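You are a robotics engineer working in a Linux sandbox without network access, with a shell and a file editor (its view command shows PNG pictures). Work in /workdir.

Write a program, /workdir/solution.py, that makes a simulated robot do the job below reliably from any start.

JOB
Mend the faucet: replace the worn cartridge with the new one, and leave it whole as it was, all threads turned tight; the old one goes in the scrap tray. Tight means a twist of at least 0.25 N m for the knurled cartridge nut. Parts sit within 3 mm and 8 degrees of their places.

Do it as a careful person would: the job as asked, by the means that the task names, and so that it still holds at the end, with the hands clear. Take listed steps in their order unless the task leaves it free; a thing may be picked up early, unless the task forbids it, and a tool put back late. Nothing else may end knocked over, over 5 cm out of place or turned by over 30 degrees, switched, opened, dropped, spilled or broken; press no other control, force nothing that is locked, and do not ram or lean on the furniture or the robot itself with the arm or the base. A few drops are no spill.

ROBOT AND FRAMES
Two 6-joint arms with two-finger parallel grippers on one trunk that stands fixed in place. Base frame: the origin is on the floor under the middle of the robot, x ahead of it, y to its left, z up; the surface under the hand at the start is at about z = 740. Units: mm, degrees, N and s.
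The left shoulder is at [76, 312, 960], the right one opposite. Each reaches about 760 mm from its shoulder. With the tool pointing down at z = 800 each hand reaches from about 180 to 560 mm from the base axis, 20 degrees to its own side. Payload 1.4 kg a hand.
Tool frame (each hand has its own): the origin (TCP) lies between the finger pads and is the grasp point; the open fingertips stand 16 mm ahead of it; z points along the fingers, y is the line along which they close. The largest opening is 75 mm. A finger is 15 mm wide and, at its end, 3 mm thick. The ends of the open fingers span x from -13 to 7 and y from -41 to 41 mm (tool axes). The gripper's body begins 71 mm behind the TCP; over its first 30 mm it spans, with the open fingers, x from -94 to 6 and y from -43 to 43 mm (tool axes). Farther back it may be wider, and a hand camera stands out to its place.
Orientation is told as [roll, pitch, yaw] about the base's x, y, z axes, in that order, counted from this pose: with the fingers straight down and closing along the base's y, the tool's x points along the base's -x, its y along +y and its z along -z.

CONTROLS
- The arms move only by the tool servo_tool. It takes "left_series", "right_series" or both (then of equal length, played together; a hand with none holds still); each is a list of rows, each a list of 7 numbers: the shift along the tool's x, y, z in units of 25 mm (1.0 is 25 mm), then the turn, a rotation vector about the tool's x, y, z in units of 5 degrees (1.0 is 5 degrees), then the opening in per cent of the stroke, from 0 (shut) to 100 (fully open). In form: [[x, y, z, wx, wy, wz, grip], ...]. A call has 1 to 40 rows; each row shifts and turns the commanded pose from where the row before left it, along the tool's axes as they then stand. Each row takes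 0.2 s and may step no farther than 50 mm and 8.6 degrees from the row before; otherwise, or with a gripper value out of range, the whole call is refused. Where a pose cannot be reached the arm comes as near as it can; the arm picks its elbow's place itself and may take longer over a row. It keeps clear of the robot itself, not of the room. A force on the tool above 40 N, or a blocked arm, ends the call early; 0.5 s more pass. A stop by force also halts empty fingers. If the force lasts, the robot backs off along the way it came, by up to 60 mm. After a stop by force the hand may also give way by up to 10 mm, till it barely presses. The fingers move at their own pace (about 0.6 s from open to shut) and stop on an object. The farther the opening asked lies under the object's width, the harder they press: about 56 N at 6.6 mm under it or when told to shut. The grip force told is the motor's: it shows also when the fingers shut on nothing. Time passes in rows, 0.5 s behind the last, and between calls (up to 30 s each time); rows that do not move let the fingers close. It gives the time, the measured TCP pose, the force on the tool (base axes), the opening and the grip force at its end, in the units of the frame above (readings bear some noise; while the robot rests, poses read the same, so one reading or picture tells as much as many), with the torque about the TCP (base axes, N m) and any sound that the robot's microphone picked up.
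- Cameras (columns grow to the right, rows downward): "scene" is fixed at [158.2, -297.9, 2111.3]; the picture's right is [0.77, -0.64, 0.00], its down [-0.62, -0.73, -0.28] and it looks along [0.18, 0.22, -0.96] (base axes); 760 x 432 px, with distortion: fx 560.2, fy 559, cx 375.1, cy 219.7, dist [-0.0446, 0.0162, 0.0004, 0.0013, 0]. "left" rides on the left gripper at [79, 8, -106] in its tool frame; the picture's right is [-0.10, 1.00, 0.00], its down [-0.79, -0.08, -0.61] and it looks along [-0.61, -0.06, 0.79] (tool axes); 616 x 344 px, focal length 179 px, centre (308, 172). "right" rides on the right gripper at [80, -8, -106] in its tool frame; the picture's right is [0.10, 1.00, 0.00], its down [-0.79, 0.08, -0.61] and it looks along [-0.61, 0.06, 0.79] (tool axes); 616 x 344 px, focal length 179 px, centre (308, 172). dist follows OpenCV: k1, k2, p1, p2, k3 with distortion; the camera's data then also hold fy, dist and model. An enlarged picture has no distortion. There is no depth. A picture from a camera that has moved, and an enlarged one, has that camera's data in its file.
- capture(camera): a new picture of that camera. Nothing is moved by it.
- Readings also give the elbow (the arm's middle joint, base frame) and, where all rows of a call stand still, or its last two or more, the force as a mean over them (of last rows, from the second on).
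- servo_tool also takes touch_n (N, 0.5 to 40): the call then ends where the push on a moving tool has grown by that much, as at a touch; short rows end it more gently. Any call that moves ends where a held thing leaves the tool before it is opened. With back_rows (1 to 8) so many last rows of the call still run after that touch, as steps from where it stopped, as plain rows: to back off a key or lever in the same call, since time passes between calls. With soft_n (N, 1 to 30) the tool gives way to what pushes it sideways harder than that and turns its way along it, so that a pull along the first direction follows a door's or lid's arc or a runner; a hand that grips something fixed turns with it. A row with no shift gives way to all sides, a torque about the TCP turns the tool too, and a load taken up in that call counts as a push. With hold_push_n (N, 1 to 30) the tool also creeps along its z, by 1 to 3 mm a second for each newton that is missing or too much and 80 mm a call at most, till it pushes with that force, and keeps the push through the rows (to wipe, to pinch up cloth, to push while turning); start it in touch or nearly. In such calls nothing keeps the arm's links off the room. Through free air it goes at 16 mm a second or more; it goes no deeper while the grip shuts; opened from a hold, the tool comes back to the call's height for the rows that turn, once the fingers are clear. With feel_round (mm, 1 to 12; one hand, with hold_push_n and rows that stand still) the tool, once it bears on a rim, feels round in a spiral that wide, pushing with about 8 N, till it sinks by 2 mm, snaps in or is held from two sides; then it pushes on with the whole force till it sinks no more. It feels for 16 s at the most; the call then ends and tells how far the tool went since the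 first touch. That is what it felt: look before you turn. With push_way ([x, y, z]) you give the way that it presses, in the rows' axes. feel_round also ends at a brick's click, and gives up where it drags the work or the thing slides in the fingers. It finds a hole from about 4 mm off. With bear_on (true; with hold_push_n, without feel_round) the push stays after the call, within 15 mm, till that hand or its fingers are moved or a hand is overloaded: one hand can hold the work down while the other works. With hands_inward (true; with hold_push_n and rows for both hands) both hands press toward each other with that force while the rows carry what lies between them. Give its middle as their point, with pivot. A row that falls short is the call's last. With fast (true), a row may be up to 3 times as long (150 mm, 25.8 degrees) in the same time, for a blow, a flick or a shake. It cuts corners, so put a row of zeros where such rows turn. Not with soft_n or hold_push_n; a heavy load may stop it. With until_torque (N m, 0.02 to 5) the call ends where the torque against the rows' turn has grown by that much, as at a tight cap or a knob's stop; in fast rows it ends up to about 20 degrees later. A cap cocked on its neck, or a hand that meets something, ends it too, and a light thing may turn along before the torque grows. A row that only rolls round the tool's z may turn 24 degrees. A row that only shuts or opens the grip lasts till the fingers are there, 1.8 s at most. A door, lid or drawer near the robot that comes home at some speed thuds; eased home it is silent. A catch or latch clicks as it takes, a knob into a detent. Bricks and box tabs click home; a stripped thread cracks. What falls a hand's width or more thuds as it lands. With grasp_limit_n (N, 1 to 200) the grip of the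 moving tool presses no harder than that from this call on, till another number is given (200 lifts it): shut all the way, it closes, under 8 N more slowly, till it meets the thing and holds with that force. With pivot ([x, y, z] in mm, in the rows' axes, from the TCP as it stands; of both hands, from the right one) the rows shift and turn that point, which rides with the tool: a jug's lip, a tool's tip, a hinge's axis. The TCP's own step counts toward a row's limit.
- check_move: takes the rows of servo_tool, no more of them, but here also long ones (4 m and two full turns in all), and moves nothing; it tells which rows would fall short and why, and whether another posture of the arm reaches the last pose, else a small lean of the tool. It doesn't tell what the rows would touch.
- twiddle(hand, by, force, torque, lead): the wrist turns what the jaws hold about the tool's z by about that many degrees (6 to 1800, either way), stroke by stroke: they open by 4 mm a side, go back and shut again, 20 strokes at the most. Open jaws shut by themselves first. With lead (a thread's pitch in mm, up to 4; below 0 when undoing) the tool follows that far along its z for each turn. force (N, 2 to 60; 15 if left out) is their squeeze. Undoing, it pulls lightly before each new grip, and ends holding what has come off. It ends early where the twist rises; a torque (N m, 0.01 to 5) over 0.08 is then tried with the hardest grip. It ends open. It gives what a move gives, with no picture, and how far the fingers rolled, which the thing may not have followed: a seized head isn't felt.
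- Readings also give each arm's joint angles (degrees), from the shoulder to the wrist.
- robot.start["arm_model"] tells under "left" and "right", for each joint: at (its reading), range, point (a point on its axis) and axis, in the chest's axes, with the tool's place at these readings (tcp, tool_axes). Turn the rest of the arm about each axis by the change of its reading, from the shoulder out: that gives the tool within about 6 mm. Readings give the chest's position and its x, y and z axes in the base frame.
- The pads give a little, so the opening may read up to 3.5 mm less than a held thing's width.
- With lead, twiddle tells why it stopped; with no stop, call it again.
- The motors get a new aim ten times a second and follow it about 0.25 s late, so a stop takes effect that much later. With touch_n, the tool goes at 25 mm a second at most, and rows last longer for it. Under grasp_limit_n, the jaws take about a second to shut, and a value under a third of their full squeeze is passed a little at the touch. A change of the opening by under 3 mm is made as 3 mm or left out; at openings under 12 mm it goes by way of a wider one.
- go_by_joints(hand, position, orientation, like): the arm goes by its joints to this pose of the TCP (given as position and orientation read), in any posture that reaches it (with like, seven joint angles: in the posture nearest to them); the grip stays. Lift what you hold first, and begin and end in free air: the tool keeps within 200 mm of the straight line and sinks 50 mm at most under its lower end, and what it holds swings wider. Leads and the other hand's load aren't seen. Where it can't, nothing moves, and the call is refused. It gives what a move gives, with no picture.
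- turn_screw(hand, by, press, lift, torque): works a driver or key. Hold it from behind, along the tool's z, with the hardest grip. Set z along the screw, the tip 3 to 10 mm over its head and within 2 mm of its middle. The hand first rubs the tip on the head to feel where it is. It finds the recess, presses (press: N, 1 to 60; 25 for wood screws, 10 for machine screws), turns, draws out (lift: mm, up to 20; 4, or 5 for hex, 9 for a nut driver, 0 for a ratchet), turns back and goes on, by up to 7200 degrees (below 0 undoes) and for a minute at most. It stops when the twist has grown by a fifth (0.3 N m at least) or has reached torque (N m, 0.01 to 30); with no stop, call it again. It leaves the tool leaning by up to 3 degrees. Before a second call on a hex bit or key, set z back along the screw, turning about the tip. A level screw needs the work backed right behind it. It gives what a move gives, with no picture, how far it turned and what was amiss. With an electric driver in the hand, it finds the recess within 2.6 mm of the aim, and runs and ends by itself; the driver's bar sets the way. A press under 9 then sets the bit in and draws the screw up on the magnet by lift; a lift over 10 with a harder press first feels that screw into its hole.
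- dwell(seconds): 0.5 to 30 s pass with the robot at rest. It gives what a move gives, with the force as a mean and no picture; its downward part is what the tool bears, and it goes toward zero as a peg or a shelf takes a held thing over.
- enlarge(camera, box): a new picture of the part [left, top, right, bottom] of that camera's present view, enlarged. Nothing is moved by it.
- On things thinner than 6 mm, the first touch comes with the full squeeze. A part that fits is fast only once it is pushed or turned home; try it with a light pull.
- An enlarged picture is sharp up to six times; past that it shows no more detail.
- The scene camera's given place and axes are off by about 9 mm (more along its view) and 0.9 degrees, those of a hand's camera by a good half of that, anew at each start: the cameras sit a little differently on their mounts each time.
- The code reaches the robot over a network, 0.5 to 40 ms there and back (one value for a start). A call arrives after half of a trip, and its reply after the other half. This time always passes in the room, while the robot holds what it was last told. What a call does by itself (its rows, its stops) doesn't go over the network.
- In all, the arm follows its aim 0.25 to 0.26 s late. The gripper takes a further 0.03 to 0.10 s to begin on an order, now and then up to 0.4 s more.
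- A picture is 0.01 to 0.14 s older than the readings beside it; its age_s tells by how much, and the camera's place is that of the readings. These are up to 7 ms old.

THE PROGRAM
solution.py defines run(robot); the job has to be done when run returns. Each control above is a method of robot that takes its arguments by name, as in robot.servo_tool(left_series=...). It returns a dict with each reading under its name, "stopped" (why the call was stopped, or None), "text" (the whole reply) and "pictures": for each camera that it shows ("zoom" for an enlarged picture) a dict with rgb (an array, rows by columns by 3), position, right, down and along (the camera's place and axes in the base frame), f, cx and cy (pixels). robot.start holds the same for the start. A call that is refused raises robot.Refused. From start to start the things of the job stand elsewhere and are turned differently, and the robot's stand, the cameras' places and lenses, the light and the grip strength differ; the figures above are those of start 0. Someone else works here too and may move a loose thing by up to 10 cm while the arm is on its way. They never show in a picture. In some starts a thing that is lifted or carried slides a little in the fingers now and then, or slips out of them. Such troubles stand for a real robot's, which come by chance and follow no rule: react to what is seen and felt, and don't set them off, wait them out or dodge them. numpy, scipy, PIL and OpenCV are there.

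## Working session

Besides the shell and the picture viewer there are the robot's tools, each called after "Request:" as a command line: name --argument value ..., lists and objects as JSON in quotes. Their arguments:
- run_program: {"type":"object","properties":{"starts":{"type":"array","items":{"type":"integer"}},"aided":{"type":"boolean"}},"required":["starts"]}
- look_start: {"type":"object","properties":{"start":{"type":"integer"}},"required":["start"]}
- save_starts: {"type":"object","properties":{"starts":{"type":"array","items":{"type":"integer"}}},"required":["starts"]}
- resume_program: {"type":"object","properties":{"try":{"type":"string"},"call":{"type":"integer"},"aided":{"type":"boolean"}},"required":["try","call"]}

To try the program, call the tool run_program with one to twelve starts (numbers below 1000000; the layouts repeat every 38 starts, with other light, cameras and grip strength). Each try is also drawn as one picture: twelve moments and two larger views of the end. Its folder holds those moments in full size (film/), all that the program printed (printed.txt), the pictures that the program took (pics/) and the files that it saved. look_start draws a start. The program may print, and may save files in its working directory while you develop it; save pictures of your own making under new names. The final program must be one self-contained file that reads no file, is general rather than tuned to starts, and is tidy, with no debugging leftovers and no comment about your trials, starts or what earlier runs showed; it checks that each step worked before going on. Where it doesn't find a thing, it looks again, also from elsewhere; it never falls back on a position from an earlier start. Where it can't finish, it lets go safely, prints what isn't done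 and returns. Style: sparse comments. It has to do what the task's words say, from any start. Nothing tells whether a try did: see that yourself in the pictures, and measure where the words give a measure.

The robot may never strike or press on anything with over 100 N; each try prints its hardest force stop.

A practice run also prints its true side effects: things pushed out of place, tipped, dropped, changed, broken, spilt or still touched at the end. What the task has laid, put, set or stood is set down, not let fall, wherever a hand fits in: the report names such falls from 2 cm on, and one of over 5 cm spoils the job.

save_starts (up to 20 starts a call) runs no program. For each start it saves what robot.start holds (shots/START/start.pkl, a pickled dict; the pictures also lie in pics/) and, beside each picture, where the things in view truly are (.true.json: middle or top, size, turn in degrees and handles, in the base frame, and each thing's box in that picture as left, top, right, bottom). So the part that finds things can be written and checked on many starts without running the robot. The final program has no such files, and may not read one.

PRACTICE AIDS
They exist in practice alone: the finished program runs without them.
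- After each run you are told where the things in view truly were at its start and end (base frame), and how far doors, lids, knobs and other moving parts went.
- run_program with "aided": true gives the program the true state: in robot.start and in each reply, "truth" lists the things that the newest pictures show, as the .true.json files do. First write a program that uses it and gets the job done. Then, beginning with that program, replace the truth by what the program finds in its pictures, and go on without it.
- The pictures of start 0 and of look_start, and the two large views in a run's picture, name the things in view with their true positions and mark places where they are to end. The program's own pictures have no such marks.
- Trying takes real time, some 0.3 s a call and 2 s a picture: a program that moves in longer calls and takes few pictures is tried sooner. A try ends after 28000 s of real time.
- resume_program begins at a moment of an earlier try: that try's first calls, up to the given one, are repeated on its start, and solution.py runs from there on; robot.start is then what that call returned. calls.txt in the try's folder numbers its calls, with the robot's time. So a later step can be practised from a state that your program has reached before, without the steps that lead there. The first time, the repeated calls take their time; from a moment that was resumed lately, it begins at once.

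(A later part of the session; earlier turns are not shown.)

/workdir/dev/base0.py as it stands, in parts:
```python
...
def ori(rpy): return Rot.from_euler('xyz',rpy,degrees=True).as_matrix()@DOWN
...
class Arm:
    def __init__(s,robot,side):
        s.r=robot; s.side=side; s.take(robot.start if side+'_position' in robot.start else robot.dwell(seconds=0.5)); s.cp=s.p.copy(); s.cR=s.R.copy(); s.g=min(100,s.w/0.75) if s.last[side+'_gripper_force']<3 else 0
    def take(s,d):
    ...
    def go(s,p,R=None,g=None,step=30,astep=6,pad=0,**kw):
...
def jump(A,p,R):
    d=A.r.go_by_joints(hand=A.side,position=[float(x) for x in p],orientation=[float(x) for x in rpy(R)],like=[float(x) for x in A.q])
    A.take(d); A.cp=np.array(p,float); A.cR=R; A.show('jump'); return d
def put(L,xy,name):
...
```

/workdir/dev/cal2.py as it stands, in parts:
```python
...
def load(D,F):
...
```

View /tmp/m.png

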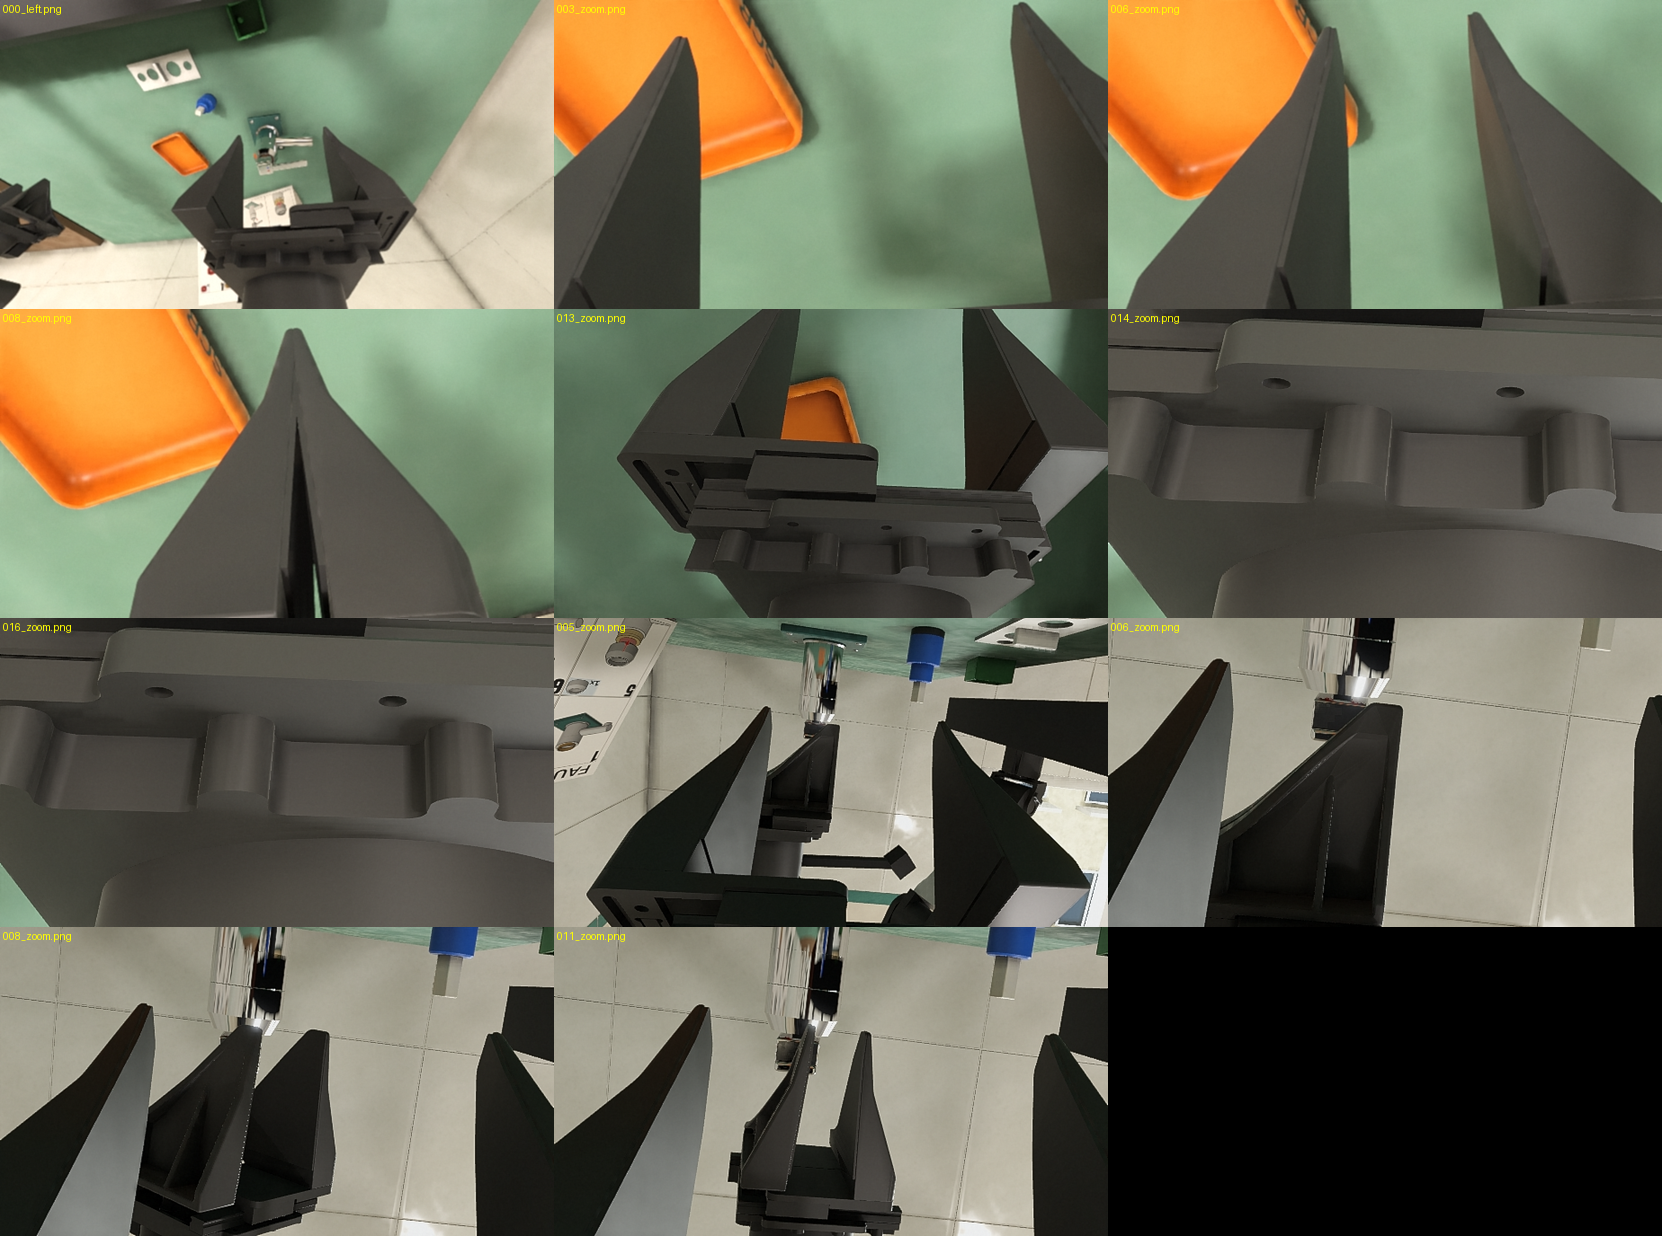

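```bash
mkdir -p /workdir/src && cd /workdir && cat > src/a_geom.py <<'E'
"""Mend the faucet: take it apart, swap the cartridge, and put it together again.

Lengths are in mm and angles in degrees; poses are 4 x 4 matrices.
"""
import itertools
from collections import namedtuple

import cv2
import numpy as np
from scipy.spatial.transform import Rotation

TABLE = 740.0
UP = np.array([0.0, 0.0, 1.0])
TOOL_DOWN = np.diag([-1.0, 1.0, -1.0])


class Trouble(Exception):
    """A step that could not be done."""


# ---------------------------------------------------------------- poses

def rot(vector):
    return cv2.Rodrigues(np.radians(np.asarray(vector, float)))[0]


def pose(place=(0, 0, 0), turn=(0, 0, 0)):
    T = np.eye(4)
    T[:3, :3] = turn if np.ndim(turn) == 2 else rot(turn)
    T[:3, 3] = place
    return T


def inv(T):
    return pose(-T[:3, :3].T @ T[:3, 3], T[:3, :3].T)


def apply(T, points):
    return np.asarray(points, float) @ T[:3, :3].T + T[:3, 3]


def between(A, B):
    """Shift and rotation vector that lead from A to B, in the axes of A."""
    D = inv(A) @ B
    return np.r_[D[:3, 3], Rotation.from_matrix(D[:3, :3]).as_rotvec(degrees=True)]


def stepped(T, step):
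    return T @ pose(step[:3], step[3:])


def shifted(T, by):
    return pose(by) @ T


def spun(T, about, angle):
    """T turned about the vertical through a point."""
    return pose(about, (0, 0, angle)) @ pose(-np.asarray(about)) @ T


def upright(place, yaw=0.0):
    return pose(place, (0, 0, yaw))


def yaw_of(T):
    return float(np.degrees(np.arctan2(T[1, 0] - T[0, 1], T[0, 0] + T[1, 1])))


def tilt_of(T):
    return float(np.degrees(np.arccos(np.clip(T[2, 2], -1, 1))))


def wrap(angle, period=360.0):
    return (angle + period / 2) % period - period / 2


def norm(v):
    return float(np.linalg.norm(v))


def spread(*sigmas):
    return np.diag(np.square(np.array(sigmas, float)))


# ---------------------------------------------------------------- shapes

def line(a, b, weight, gap=2.0):
    """Edge samples as rows: point, tangent, weight."""
    a, b = np.array(a, float), np.array(b, float)
    n = max(2, int(norm(b - a) / gap))
    points = a + np.outer((np.arange(n) + 0.5) / n, b - a)
    return np.c_[points, np.tile((b - a) / norm(b - a), (n, 1)), np.full(n, weight)]


def circle(radius, z, weight, x=0.0, y=0.0):
    n = max(12, int(radius * 2.6))
    a = np.arange(n) * 2 * np.pi / n
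    c, s = np.cos(a), np.sin(a)
    return np.c_[x + radius * c, y + radius * s, np.full(n, z), -s, c, 0 * a, np.full(n, weight)]


class Round:
    """A turned solid. Its outline and its bore are lists of (radius, z, weight of that edge)."""

    def __init__(self, outline, bore=(), sides=1.0, at=np.eye(4)):
        self.outline, self.bore = np.array(outline, float), np.array(bore, float).reshape(-1, 3)
        self.sides, self.at, self.back = sides, at, inv(at)
        rims = [circle(*rim) for rim in [*outline, *bore] if rim[2]]
        self.rims = np.vstack(rims) if rims else np.zeros((0, 7))

    def edges(self, eye):
        eye = apply(self.back, eye)
        found = [self.rims]
        for (r0, z0, _), (r1, z1, _) in zip(self.outline, self.outline[1:]):
            if z1 - z0 < 3 or not self.sides:
                continue
            cosine = (r0 + (r1 - r0) * (eye[2] - z0) / (z1 - z0)) / max(norm(eye[:2]), 1e-6)
            for side in (-1, 1) if abs(cosine) < 0.95 else ():
                a = np.arctan2(eye[1], eye[0]) + side * np.arccos(cosine)
                c, s = np.cos(a), np.sin(a)
                found.append(line((r0 * c, r0 * s, z0), (r1 * c, r1 * s, z1), self.sides, 2.5))
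        e = np.vstack(found)
        return np.c_[apply(self.at, e[:, :3]), e[:, 3:6] @ self.at[:3, :3].T, e[:, 6]]

    def contains(self, points, skin=0.25):
        p = apply(self.back, points)
        r, z = np.hypot(p[..., 0], p[..., 1]), p[..., 2]
        low, high = self.outline[0, 1] + skin, self.outline[-1, 1] - skin
        inside = (z > low) & (z < high) & (r < np.interp(z + skin, self.outline[:, 1], self.outline[:, 0]) - skin)
        if len(self.bore):
            inside &= r > np.interp(z, self.bore[:, 1], self.bore[:, 0]) + skin
        return inside


class Block:
    """A box, with weights for its bottom, upright and top edges."""

    def __init__(self, low, high, weights, gap=2.0):
        self.low, self.high = np.array(low, float), np.array(high, float)
        (x0, y0, z0), (x1, y1, z1) = low, high
        ring = [(x0, y0), (x1, y0), (x1, y1), (x0, y1)]
        found = [np.zeros((0, 7))]
        for a, b in zip(ring, ring[1:] + ring[:1]):
            ends = [((*a, z0), (*b, z0)), ((*a, z0), (*a, z1)), ((*a, z1), (*b, z1))]
            found += [line(*end, weight, gap) for end, weight in zip(ends, weights) if weight]
        self.lines = np.vstack(found)

    def edges(self, eye):
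        return self.lines

    def contains(self, points, skin=0.25):
        return np.all((points > self.low + skin) & (points < self.high - skin), axis=-1)


class Marks:
    """Edges that are drawn on a surface."""

    def __init__(self, *samples):
        self.lines = np.vstack(samples)

    def edges(self, eye):
        return self.lines

    def contains(self, points, skin=0.25):
        return np.zeros(points.shape[:-1], bool)


def hidden(points, eye, solids):
    """Which points are hidden from the eye by the solids, given as (shape, pose)."""
    rays = eye - points
    rays /= np.linalg.norm(rays, axis=1)[:, None]
    steps = np.r_[0.7, 1.3, 2:30:1.5, 30:170:3.5]
    samples = points[:, None] + rays[:, None] * steps[:, None]
    blocked = np.zeros(len(points), bool)
    for shape, T in solids:
        local = apply(inv(T), samples)
        for piece in shape:
            blocked |= piece.contains(local).any(axis=1)
    return blocked

E
cat > src/b_vision.py <<'E'

# ---------------------------------------------------------------- fitting shapes to pictures

Fit = namedtuple('Fit', 'T cov match count')


class Picture:
    """A picture with its edges. Points are given in the camera's axes."""

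    def __init__(self, shot):
        self.rgb = np.asarray(shot['rgb'])[..., :3].astype(np.float32)
        self.f, self.centre = float(shot['f']), np.array([shot['cx'], shot['cy']], float) - 0.5
        self.size = np.array(self.rgb.shape[1::-1])
        self.covered = np.zeros(self.rgb.shape[:2], np.uint8)
        smooth = cv2.GaussianBlur(16 * np.sqrt(self.rgb * (130 / max(np.median(self.rgb[..., 1]), 30)) + 8), (0, 0), 0.9)
        gx, gy = (cv2.Sobel(smooth, cv2.CV_32F, *d) / 8 for d in ((1, 0), (0, 1)))
        self.tensor = np.dstack([(gx * gx).sum(2), (gx * gy).sum(2), (gy * gy).sum(2)])
        self.maps = {}

    def project(self, points):
        return self.centre + self.f * points[..., :2] / np.maximum(points[..., 2:], 1.0)

    def rays(self, pixels):
        flat = (np.asarray(pixels, float) - self.centre) / self.f
        return np.concatenate([flat, np.ones_like(flat[..., :1])], axis=-1)

    def shows(self, pixels, border=3):
        inside = np.all((pixels >= border) & (pixels < self.size - 1 - border), axis=-1)
        return inside & (self.at(self.covered, pixels) == 0)

    def at(self, image, pixels):
        u = np.clip(np.rint(pixels), 0, self.size - 1).astype(int)
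        return image[u[..., 1], u[..., 0]]

    def edge_map(self, blur):
        """Edge strength for eight directions of the normal, spread over `blur` pixels."""
        if blur not in self.maps:
            xx, xy, yy = self.tensor.transpose(2, 0, 1)
            strength = np.sqrt(np.hypot(xx - yy, 2 * xy))
            strength = np.clip(strength - 0.6 * cv2.blur(strength, (9, 9)) - 0.5, 0, None)
            strength = strength / (strength + 2.5) * (self.covered == 0)
            twice = np.arctan2(2 * xy, xx - yy)
            disc = cv2.getStructuringElement(cv2.MORPH_ELLIPSE, (blur | 1, blur | 1))
            layers = [strength * np.clip(np.cos(twice - k * np.pi / 4), 0, 1) ** 3 for k in range(8)]
            self.maps[blur] = np.array([cv2.GaussianBlur(cv2.dilate(layer.astype(np.float32), disc), (0, 0), blur / 2.5)
                                        for layer in layers])
        return self.maps[blur]

    def edges_along(self, pixels, normals, reach):
        """Offsets and strengths of the edges met along each normal."""
        steps = np.arange(-reach - 1, reach + 1.1, 0.5)
        at = (pixels[:, None] + normals[:, None] * steps[:, None]).astype(np.float32)
        t = cv2.remap(self.tensor, at[..., 0], at[..., 1], cv2.INTER_LINEAR, borderMode=cv2.BORDER_REPLICATE)
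        nx, ny = normals[:, :1], normals[:, 1:]
        across = t[..., 0] * nx * nx + 2 * t[..., 1] * nx * ny + t[..., 2] * ny * ny
        g = np.sqrt(np.clip(across, 0, None))
        clean = across > 5 * (t[..., 0] + t[..., 2] - across)
        left, mid, right = g[:, :-4], g[:, 2:-2], g[:, 4:]
        peak = (mid >= g[:, 1:-3]) & (mid > g[:, 3:-1]) & clean[:, 2:-2] & (mid > 1.0)
        offsets = steps[2:-2] + np.clip(0.5 * (right - left) / np.maximum(2 * mid - left - right, 1e-3), -0.5, 0.5)
        return offsets, peak * (mid - 1.0) / (mid + 3.0)


def outline(picture, shape, T, others=()):
    """The visible edge samples of a shape at T; `others` are (shape, pose) that may hide it."""
    back = inv(T)
    e = np.vstack([piece.edges(back[:3, 3]) for piece in shape])
    e = e[picture.shows(picture.project(apply(T, e[:, :3])))]
    return e[~hidden(e[:, :3], back[:3, 3], [(shape, np.eye(4))] + [(s, back @ S) for s, S in others])]


def linearised(picture, e, T):
    """Pixels and normals of edge samples, and how the pixels move with a step of T."""
    p = apply(T, e[:, :3])
    pixels = picture.project(p)
    by_point = np.zeros((len(p), 2, 3))
    by_point[:, 0, 0] = by_point[:, 1, 1] = 1
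    by_point[:, :, 2] = -p[:, :2] / p[:, 2:]
    by_shift = by_point * (picture.f / p[:, 2, None, None]) @ T[:3, :3]
    along = np.einsum('nij,nj->ni', by_shift, e[:, 3:6])
    normals = along[:, ::-1] * (1, -1) / (np.linalg.norm(along, axis=1)[:, None] + 1e-9)
    return pixels, normals, np.concatenate([by_shift, np.radians(np.cross(e[:, None, :3], by_shift))], axis=2)


def guesses(picture, e, T, cov, keep):
    """Poses within the spread `cov` round T at which the edges roughly fit."""
    e = e[np.linspace(0, len(e) - 1, min(len(e), 220)).astype(int)]
    pixels, normals, J = linearised(picture, e, T)
    layer = np.rint(np.arctan2(normals[:, 1], normals[:, 0]) / (np.pi / 8)).astype(int) % 8
    root = np.linalg.cholesky(cov + 1e-6 * np.eye(6))
    sway, axes = np.linalg.eigh(root.T @ np.einsum('nia,nib->ab', J, J) @ root / len(e))
    sway = np.sqrt(np.clip(sway, 1e-9, None))
    blur = next((b for b in (2, 3, 5, 8) if np.prod(np.maximum(1, 2.5 * sway / b)) < 500), 12)
    draws = np.random.default_rng(0).standard_normal((6, 6000)).T * 1.3

    def scores(z, blur):
        u = pixels + (J.reshape(-1, 6) @ (root @ axes @ z.T)).T.reshape(len(z), -1, 2)
        u = np.clip(np.rint(u), 0, picture.size - 1).astype(int)
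        fit = picture.edge_map(blur)[layer, u[..., 1], u[..., 0]] @ e[:, 6] / e[:, 6].sum()
        return fit * np.exp(-0.012 * (z * z).sum(1))

    z = draws * np.minimum(1, sway / blur)
    ranked, found = z[np.argsort(-scores(z, blur))[:400]], []
    while len(ranked) and len(found) < keep:
        best = ranked[0]
        ranked = ranked[np.linalg.norm((ranked - best) * sway, axis=1) > 2.5 * blur]
        for fine in (blur, max(2, blur // 2), 2):
            z = np.vstack([best, best + draws[:300] * np.minimum(0.5, 0.7 * fine / sway)])
            best = z[np.argmax(scores(z, fine))]
        found.append(stepped(T, root @ axes @ best))
    return found


def refine(picture, shape, T, prior, cov, others=()):
    """Pull the shape from T onto the picture's edges, held by the prior pose with its spread."""
    hold = np.linalg.inv(cov + 1e-6 * np.eye(6))
    for widths in ((3.0, 3.0, 2.0), (2.0, 1.4, 1.4), (1.0, 1.0, 1.0)):
        e = outline(picture, shape, T, others)
        if len(e) < 12:
            return Fit(T, cov, 0.0, 0.0)
        pixels, normals, J = linearised(picture, e, T)
        A = np.einsum('ni,nia->na', normals, J)
        offsets, strength = picture.edges_along(pixels, normals, int(3 * widths[0]) + 1)
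        away, step = between(prior, T), np.zeros(6)
        for width in widths:
            pull = strength * np.exp(-0.5 * ((offsets - (A @ step)[:, None]) / width) ** 2)
            total = pull.sum(1)
            aim = (pull * offsets).sum(1) / (total + 1e-9)
            met = total / (total + 0.15)
            weight = e[:, 6] * met / (2.5 * width) ** 2
            info = A.T @ (A * weight[:, None]) + hold
            step = np.linalg.solve(info, A.T @ (weight * aim) - hold @ away)
        T = stepped(T, step)
    return Fit(T, np.linalg.inv(info), float(met @ e[:, 6] / e[:, 6].sum()), float(met @ e[:, 6]))


def locate(picture, shape, priors, cov, others=(), keep=3):
    """The best fit of a shape near any of the prior poses, which are in the camera's axes."""
    best, best_score = Fit(priors[0], cov, 0.0, 0.0), -np.inf
    for prior in priors:
        e = outline(picture, shape, prior, others)
        if len(e) < 12:
            continue
        for T in guesses(picture, e, prior, cov, keep):
            fit = refine(picture, shape, T, prior, cov, others)
            away = between(prior, fit.T)
            score = fit.count / max(e[:, 6].sum(), fit.count / max(fit.match, 1e-6))
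            score -= 0.002 * away @ np.linalg.solve(cov + 1e-6 * np.eye(6), away)
            if score > best_score:
                best, best_score = fit, score
    return best

E
cat > dev/vt.py <<'E'
import sys,json,glob,os,pickle,time
import numpy as np, cv2
from PIL import Image
np.set_printoptions(precision=2,suppress=True,linewidth=200)
def load_src(*names):
    g={}
    exec(compile(''.join(open(f'/workdir/src/{n}.py').read() for n in names),'src','exec'),g); return g
def shot(run,n):
    f=glob.glob(f'/workdir/runs/{run}*/pics/{n:03d}_*.png')[0]
    d=json.load(open(f[:-4]+'.json')); d['rgb']=np.array(Image.open(f).convert('RGB')); return d
def campose(d):
    T=np.eye(4); T[:3,:3]=np.array([d['right'],d['down'],d['along']]).T
    u,_,v=np.linalg.svd(T[:3,:3]); T[:3,:3]=u@v; T[:3,3]=d['position']; return T
def draw(pic,items,k=2,text=''):
    im=cv2.resize(pic.rgb.astype(np.uint8),None,fx=k,fy=k,interpolation=cv2.INTER_CUBIC)
    cols=[(255,0,255),(0,255,255),(255,255,0),(255,128,0)]
    for i,u in enumerate(items):
        for p in u: cv2.circle(im,(int(((p[0]+.5)*k-.5)*16),int(((p[1]+.5)*k-.5)*16)),int(10*k),cols[i%4],-1,cv2.LINE_AA,4)
    cv2.putText(im,text,(4,16),cv2.FONT_HERSHEY_SIMPLEX,0.5,(255,255,0),1,cv2.LINE_AA)
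    return im
def sheet(ims,cols=2,out='/tmp/m.png'):
    h=max(i.shape[0] for i in ims); w=max(i.shape[1] for i in ims)
    W=np.zeros((h*((len(ims)+cols-1)//cols),w*cols,3),np.uint8)
    for k,i in enumerate(ims): W[k//cols*h:k//cols*h+i.shape[0],k%cols*w:k%cols*w+i.shape[1]]=i
    Image.fromarray(W).save(out)
E
cat > /tmp/t1.py <<'E'
import sys; sys.path.insert(0,'/workdir/dev')
from vt import *
globals().update(load_src('a_geom','b_vision'))
BODY=[Block((-55,-42,0),(55,42,8),(0.5,0.5,1),3),Marks(*[circle(3.5,9,2,x,y) for x in(-47,47) for y in(-33.5,33.5)]),
 Round([(30,8,1),(30,12,0.5),(26,12.01,0),(26,86,1)],sides=0.5),Round([(20.5,86,0.5),(20.5,96,1)],[(18,86,0),(18,96,1)]),
 Round([(12,20,0),(12,115,0.5)],sides=0.5,at=pose((0,0,62),(-90,0,0)))]
ims=[]
for n in (314,316,318,320,321):
    d=shot('015',n); P=Picture(d); C=campose(d)
    t=time.time()
    f=locate(P,BODY,[inv(C)@pose((425,230,740))],spread(7,7,7,2,2,2))
    print(n,f.match,f.count,between(inv(C)@pose((425,230,740)),f.T),np.sqrt(np.diag(f.cov)),time.time()-t)
    ims.append(draw(P,[P.project(apply(f.T,outline(P,BODY,f.T)[:,:3]))],1.5))
sheet(ims)
E
python3 /tmp/t1.py
```

```text
314 0.5740757311234532 291.91750927627595 [-2.8  -0.66 -7.7   0.4  -0.2   2.63] [0.13 0.16 0.45 0.13 0.11 0.17] 0.2862417697906494
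316 0.5395060879733345 237.65243175225385 [ 0.1   3.26 -6.65  0.02 -1.63  2.49] [0.24 0.17 0.5  0.12 0.17 0.16] 0.23619723320007324
318 0.5543429868069718 263.0357472399081 [ 2.69 -0.05 -6.44 -0.99  0.    2.1 ] [0.14 0.19 0.43 0.14 0.11 0.21] 0.24291515350341797
320 0.5162267944440383 186.3578727942978 [ 5.55 -0.7  -7.25 -1.43 -1.44  2.42] [0.15 0.24 0.4  0.14 0.12 0.21] 0.27339720726013184
321 0.5950114013312198 293.63812655695693 [-0.06 13.1  10.41  1.9   1.81 -1.75] [0.21 0.79 0.17 0.27 0.2  0.55] 0.26227355003356934
```

View /tmp/m.png

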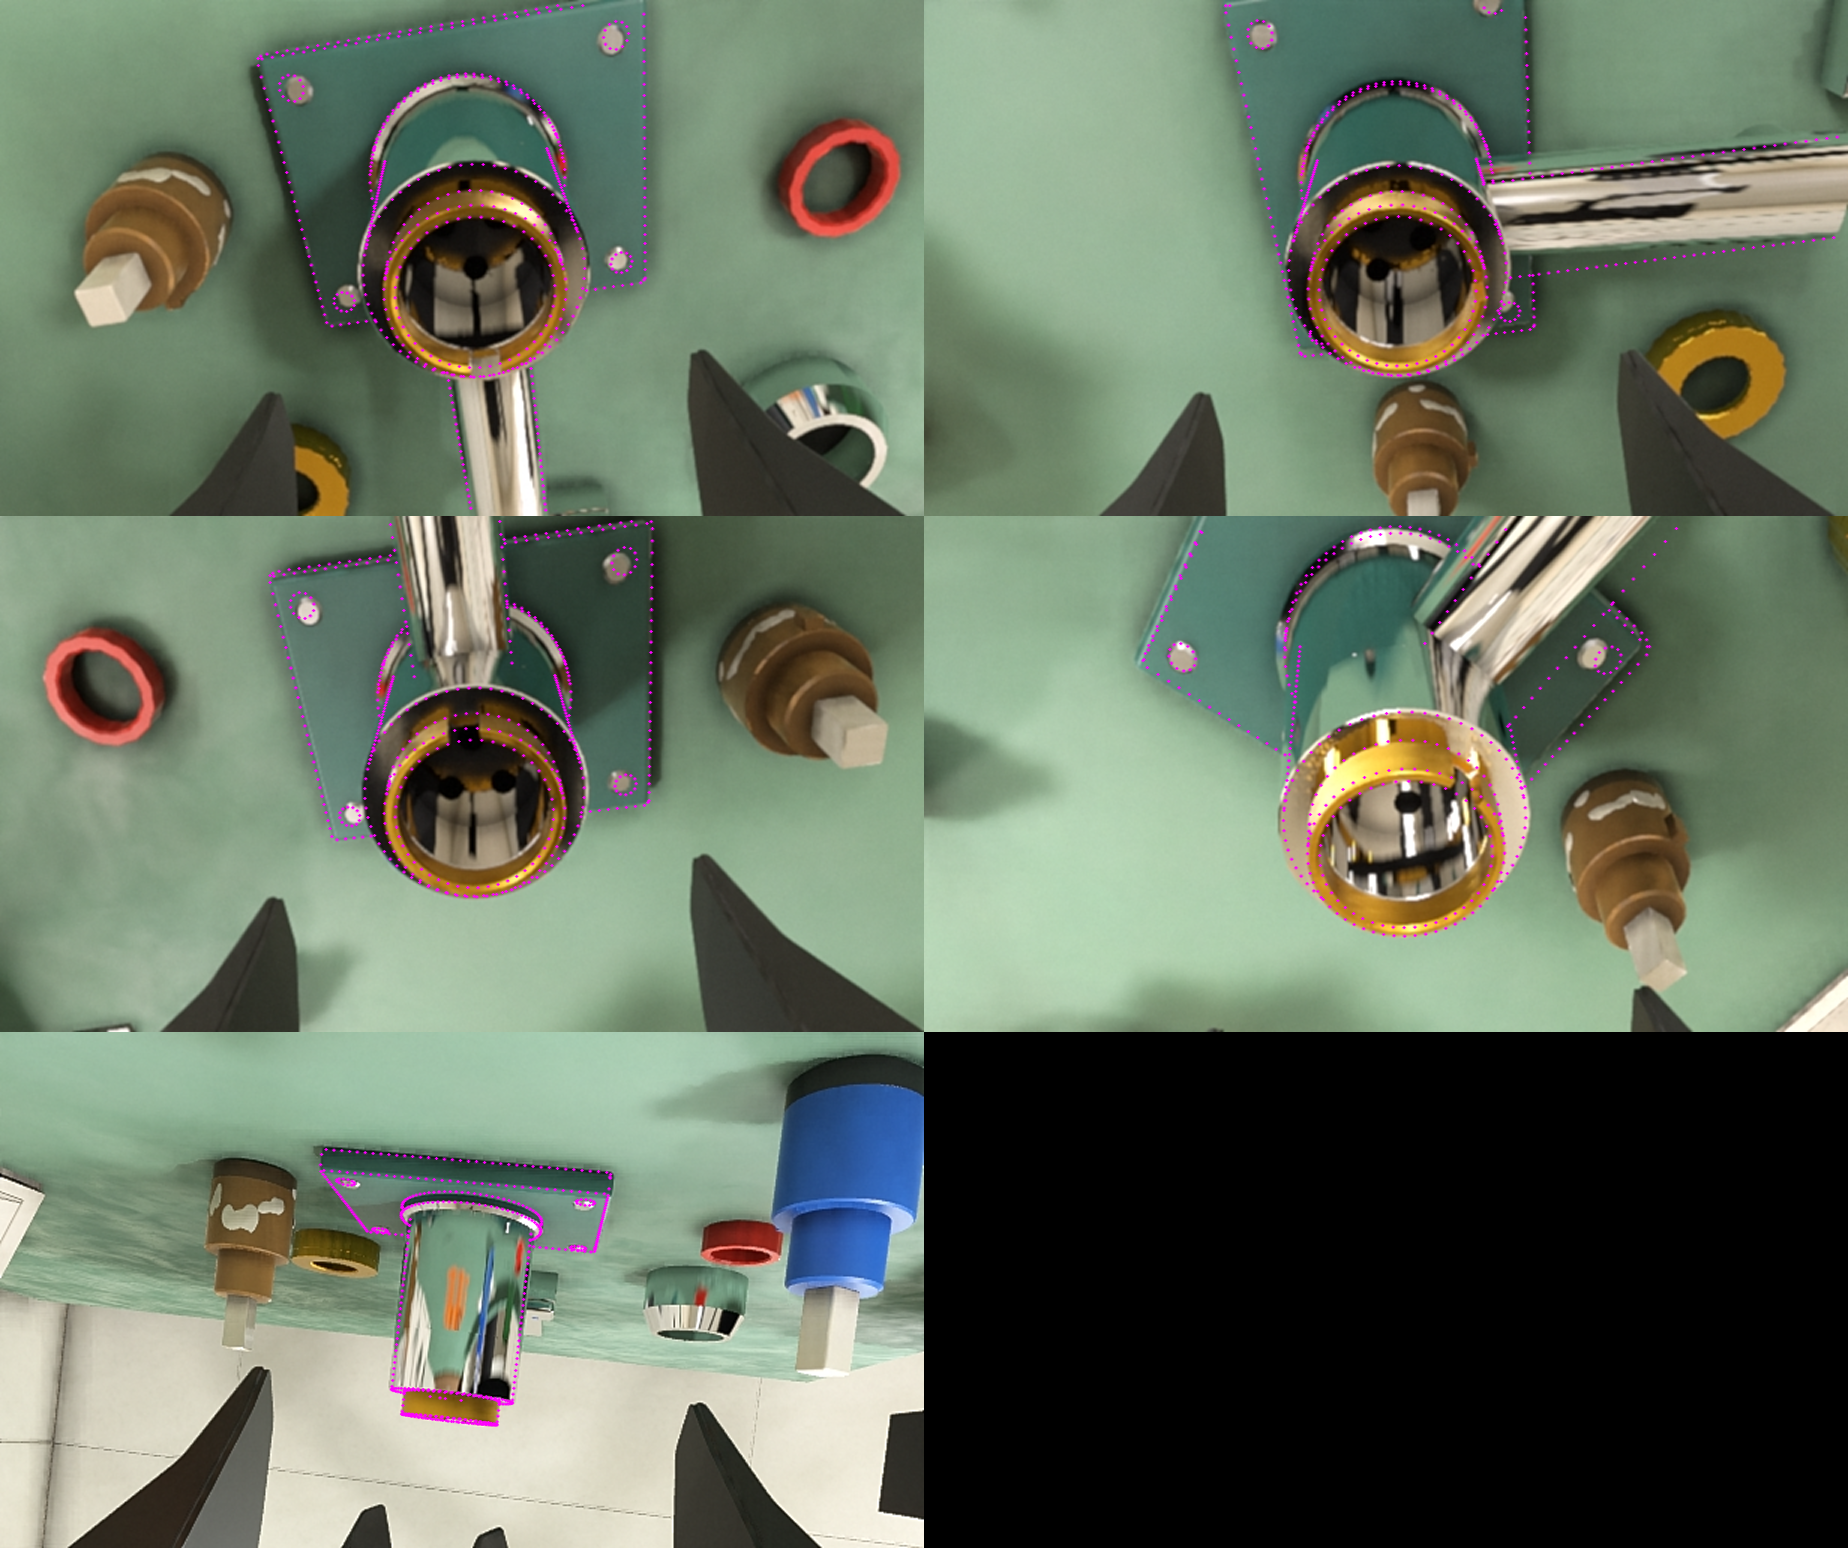

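```bash
cd /workdir && cat > dev/dims.py <<'E'
import sys; sys.path.insert(0,'/workdir/dev')
from vt import *
globals().update(load_src('a_geom','b_vision'))
def fit_dims(build,p0,sig,obs,widths=(4,3,2,1.5,1,1,1),verbose=True):
    """obs: dicts with pic,key(args for build),T,group(optional shared pose id),cov,prior"""
    names=list(p0); p=np.array([p0[k] for k in names],float); pp=p.copy(); S=np.array([sig.get(k,1.0) for k in names])
    groups=sorted({o.setdefault('group',str(i)) for i,o in enumerate(obs)}); n=len(p); N=n+6*len(groups)
    for width in widths:
        H=np.zeros((N,N)); b=np.zeros(N); H[:n,:n]=np.diag(1/S**2); b[:n]=(pp-p)/S**2
        seen=set(); st=[]
        for o in obs:
            P=o['pic']; T=o['T']; eye=inv(T)[:3,3]; g=n+6*groups.index(o['group'])
            sh=build(dict(zip(names,p)),o['key']); e=np.vstack([s.edges(eye) for s in sh])
            ok=P.shows(P.project(apply(T,e[:,:3])))&~hidden(e[:,:3],eye,[(sh,np.eye(4))]+[(s,inv(T)@Sx) for s,Sx in o.get('others',[])])
            u,nm,J=linearised(P,e[ok],T); A=np.zeros((ok.sum(),N)); A[:,g:g+6]=np.einsum('ni,nia->na',nm,J)
            for k in range(n):
                if S[k]<1e-2: continue
                for eps in (1e-3,-1e-3):
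                    q=p.copy(); q[k]+=eps; e2=np.vstack([s.edges(eye) for s in build(dict(zip(names,q)),o['key'])])
                    if e2.shape==e.shape: A[:,k]=np.einsum('ni,ni->n',A[:,g:g+3],(e2-e)[ok,:3]/eps); break
            off,s=P.edges_along(u,nm,int(3*width)+1)
            pull=s*np.exp(-.5*(off/width)**2); tot=pull.sum(1); aim=(pull*off).sum(1)/(tot+1e-9); met=tot/(tot+.15); w=e[ok,6]*met/(1.5*width)**2
            H+=A.T@(A*w[:,None]); b+=A.T@(w*aim); o['match']=met@e[ok,6]/e[ok,6].sum(); o['u']=u; o['met']=met
            if g not in seen:
                seen.add(g); hold=np.linalg.inv(o['cov']); H[g:g+6,g:g+6]+=hold; b[g:g+6]-=hold@between(o['prior'],T)
        x=np.linalg.solve(H,b); x*=1.3 if width>1 else 1; p=p+x[:n]
        for o in obs: g=n+6*groups.index(o['group']); o['T']=stepped(o['T'],x[g:g+6])
    sd=np.sqrt(np.diag(np.linalg.inv(H)))[:n]
    if verbose: print('  '.join(f'{k}={v:.2f}({s:.2f})' for k,v,s in zip(names,p,sd))); print('match',np.array([o['match'] for o in obs]))
    return dict(zip(names,map(float,p)))
def show(obs,k=1.5,cols=2):
    sheet([draw(o['pic'],[o['u'][o['met']>.4],o['u'][o['met']<=.4]],k,str(o.get('tag',''))) for o in obs],cols)
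def mount(side):
    s=1 if side=='left' else -1
    M=np.array([[-0.10*s,1,0],[-0.79,-0.08*s,-0.61],[-0.61,-0.06*s,0.79]]).T; u,_,v=np.linalg.svd(M)
    return pose((79.5,8*s,-106),u@v)
E
cat > /tmp/t2.py <<'E'
import sys; sys.path.insert(0,'/workdir/dev')
from dims import *
def build(p,w):
    L=[]
    for s in (-1,1):
        y=lambda t:s*(w/2+t)
        L+=[line((7,y(p['t0']),13),(7,y(p['t1']),p['z1']),1,1),line((7,y(p['t1']),p['z1']),(7,y(p['t2']),p['z2']),1,1.5),
            line((p['xa'],y(0),p['za']),(p['x3'],y(0),p['z3']),1,1),line((p['x3'],y(0),p['z3']),(-50,y(p['g']),p['z4']),1,1.5),
            line((6,y(0.5),16),(6,y(2),16),3,0.3)]
        if w<5: L=L[:-3]+L[-1:]
    return [Marks(*L)]
p0=dict(t0=3.3,t1=7,z1=-9,t2=21,z2=-50,xa=4,za=16,x3=-6,z3=16,g=1,z4=-24)
obs=[]
for n,w in ((3,75),(6,30),(8,0)):
    d=shot('006',n); P=Picture(d); T=inv(mount('left'))
    obs.append(dict(pic=P,key=w,T=T,prior=T,cov=spread(4,4,4,.6,.6,.6),group='a'))
f=locate(obs[0]['pic'],build(p0,75),[obs[0]['T']],spread(4,4,4,.6,.6,.6))
for o in obs: o['T']=f.T
p=fit_dims(build,p0,dict(z1=4,z2=.001,z4=5,t2=4,t1=2,za=.001,z3=.3,xa=.001,x3=3,g=2),obs,(10,8,6,5,4,3,2,1.5,1,1))
print(between(mount('left'),inv(obs[0]['T'])))
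show(obs)
E
python3 /tmp/t2.py; cat runs/006_start5/printed.txt | head
```

```text
t0=1.97(0.08)  t1=6.12(0.12)  z1=-13.76(0.48)  t2=20.47(0.27)  z2=-50.00(0.00)  xa=4.00(0.00)  za=16.00(0.00)  x3=-7.99(0.44)  z3=16.06(0.27)  g=1.90(0.12)  z4=-28.66(1.13)
match [0.77 0.56 0.71]
[-3.64 11.47 -2.35  2.43 -0.38  0.36]
 t 2.6 cmd [400.  60. 860.] [0. 0. 0.] at [398.2  62.8 863.3] [-0.2 -0.3 -0.1] F [-6.1  4.6 -0.4] T [-0.06 -0.02 -0.04] w 75.1 0.1 None
 t 3.9 cmd [400.  60. 860.] [0. 0. 0.] at [399.3  61.9 863.2] [-0.3 -0.4 -0.2] F [-3.8  2.3 -0.2] T [-0.05  0.03 -0.04] w 75.1 0.0 None
 t 5.7 cmd [400.  60. 860.] [0. 0. 0.] at [399.7  61.3 863.4] [-0.3 -0.4 -0.3] F [-2.4  2.  -0.4] T [-0.04  0.   -0.05] w 30.2 0.1 None
 t 7.2 cmd [400.  60. 860.] [0. 0. 0.] at [399.8  61.3 863.4] [-0.3 -0.4 -0.3] F [-3.1  2.5 -0.4] T [ 0.    0.   -0.01] w 0.0 41.3 None
 t 9.0 cmd [400.  60. 860.] [0. 0. 0.] at [399.8  61.2 863.3] [-0.3 -0.4 -0.3] F [-2.2  2.9 -0.1] T [-0.03  0.    0.  ] w 74.5 0.1 None
 t 11.5 cmd [ 330. -250.  900.] [ 0.  0. 60.] at [ 332.2 -251.7  899.6] [ 0.2  0.2 59.2] F [ 1.5 -0.9  0.2] T [ 0.06 -0.01 -0.04] w 75.1 0.0 None
 t 13.4 cmd [ 380. -150.  840.] [-0. 30. 90.] at [ 369.3 -170.6  851.6] [-1.5 23.5 82.9] F [-2.5 -2.9 -0.4] T [ 0.06 -0.01 -0.04] w 75.1 0.1 None
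 t 16.2 cmd [400.  60. 860.] [ 0.  0. 45.] at [398.6  59.7 856.6] [ 0.6  0.2 44.5] F [ 4.4 -2.  -0.5] T [ 0.03  0.02 -0.03] w 0.0 39.8 None
```

View /tmp/m.png

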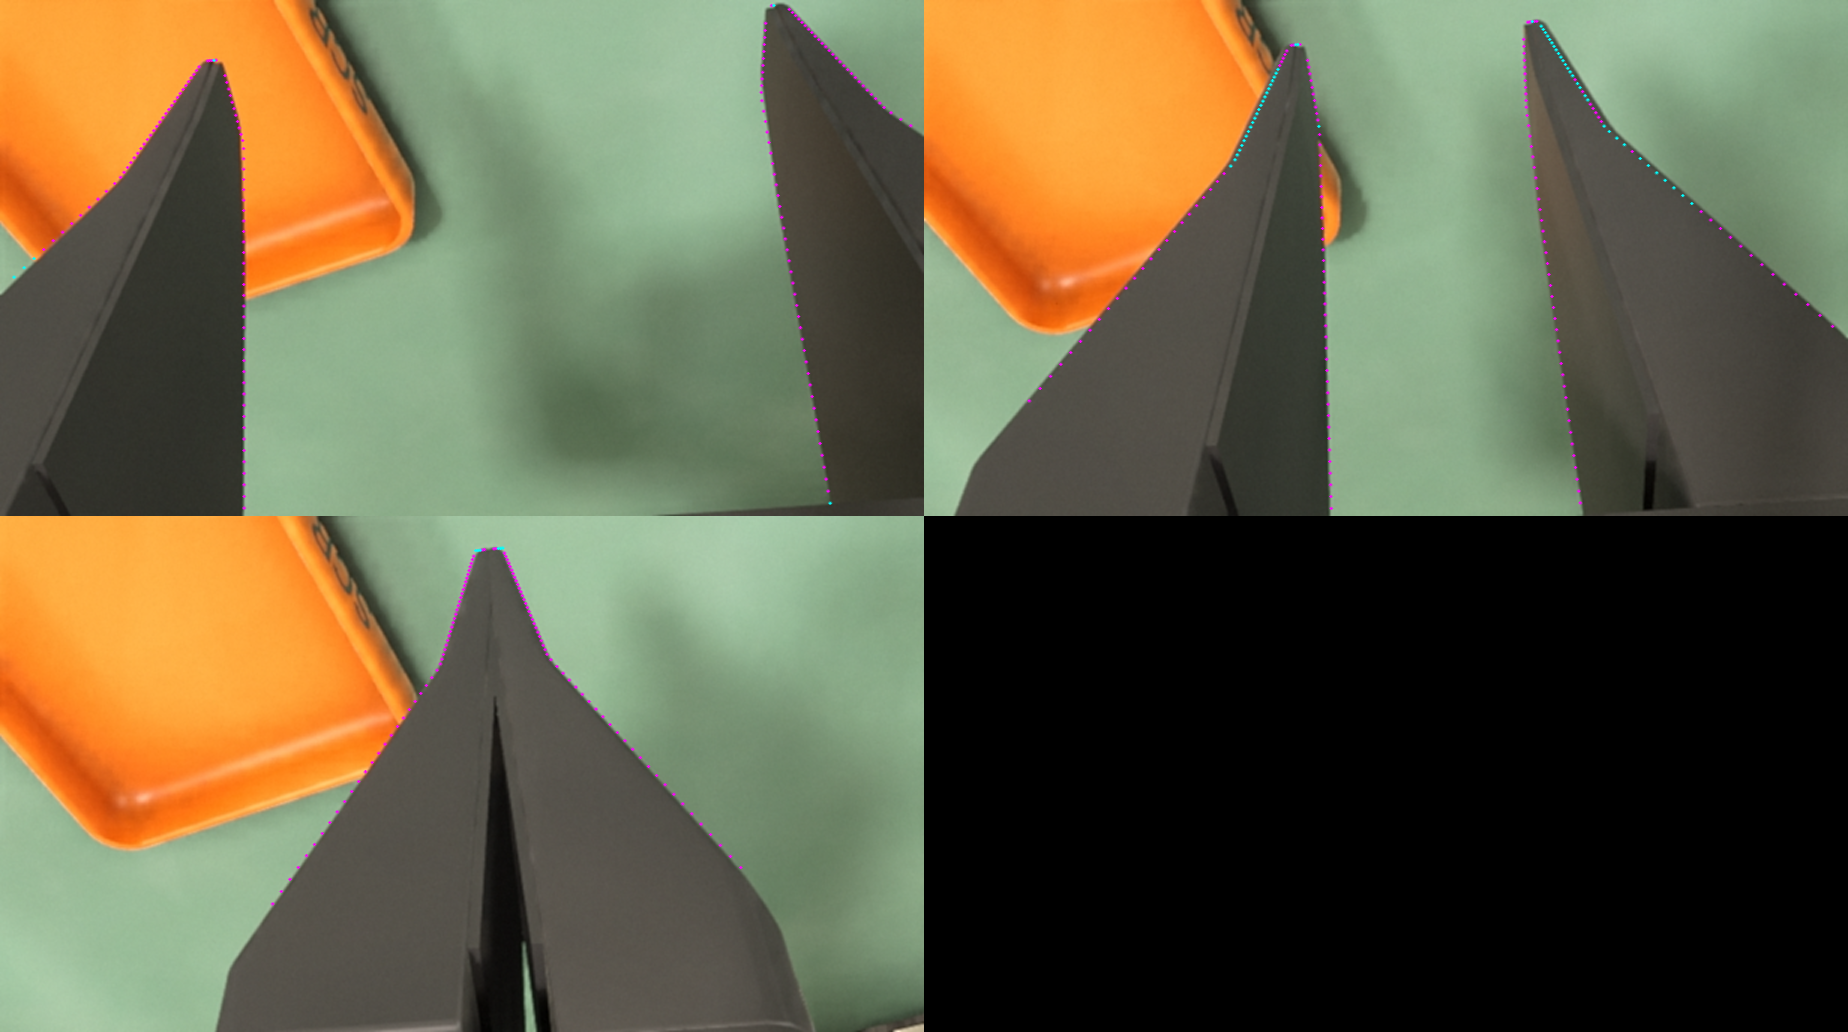

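```bash
cd /workdir && cat > /tmp/run.py <<'E'
def tilt(yaw,t): return ori([0,0,yaw])@Rot.from_euler('y',t,degrees=True).as_matrix()
def run(robot):
    L=Arm(robot,'left'); Rr=Arm(robot,'right'); L.quiet=1; Rr.quiet=1
    log=[]
    jump(Rr,[400,-250,930],tilt(0,-10)); jump(L,[400,420,980],tilt(30,-10))
    for A in (L,Rr):
        for g in (100,50,10):
            A.go(A.cp,g=g,pad=3)
            p=robot.enlarge(camera=A.side,box=[208,128,408,240])['pictures']['zoom']
            log.append((A.side,A.w,p))
    pickle.dump(log,open('fing.pkl','wb'))
E
cat dev/base0.py /tmp/run.py | sed "s/A.show('jump'); //" > solution.py
```

```text
(no output)
```

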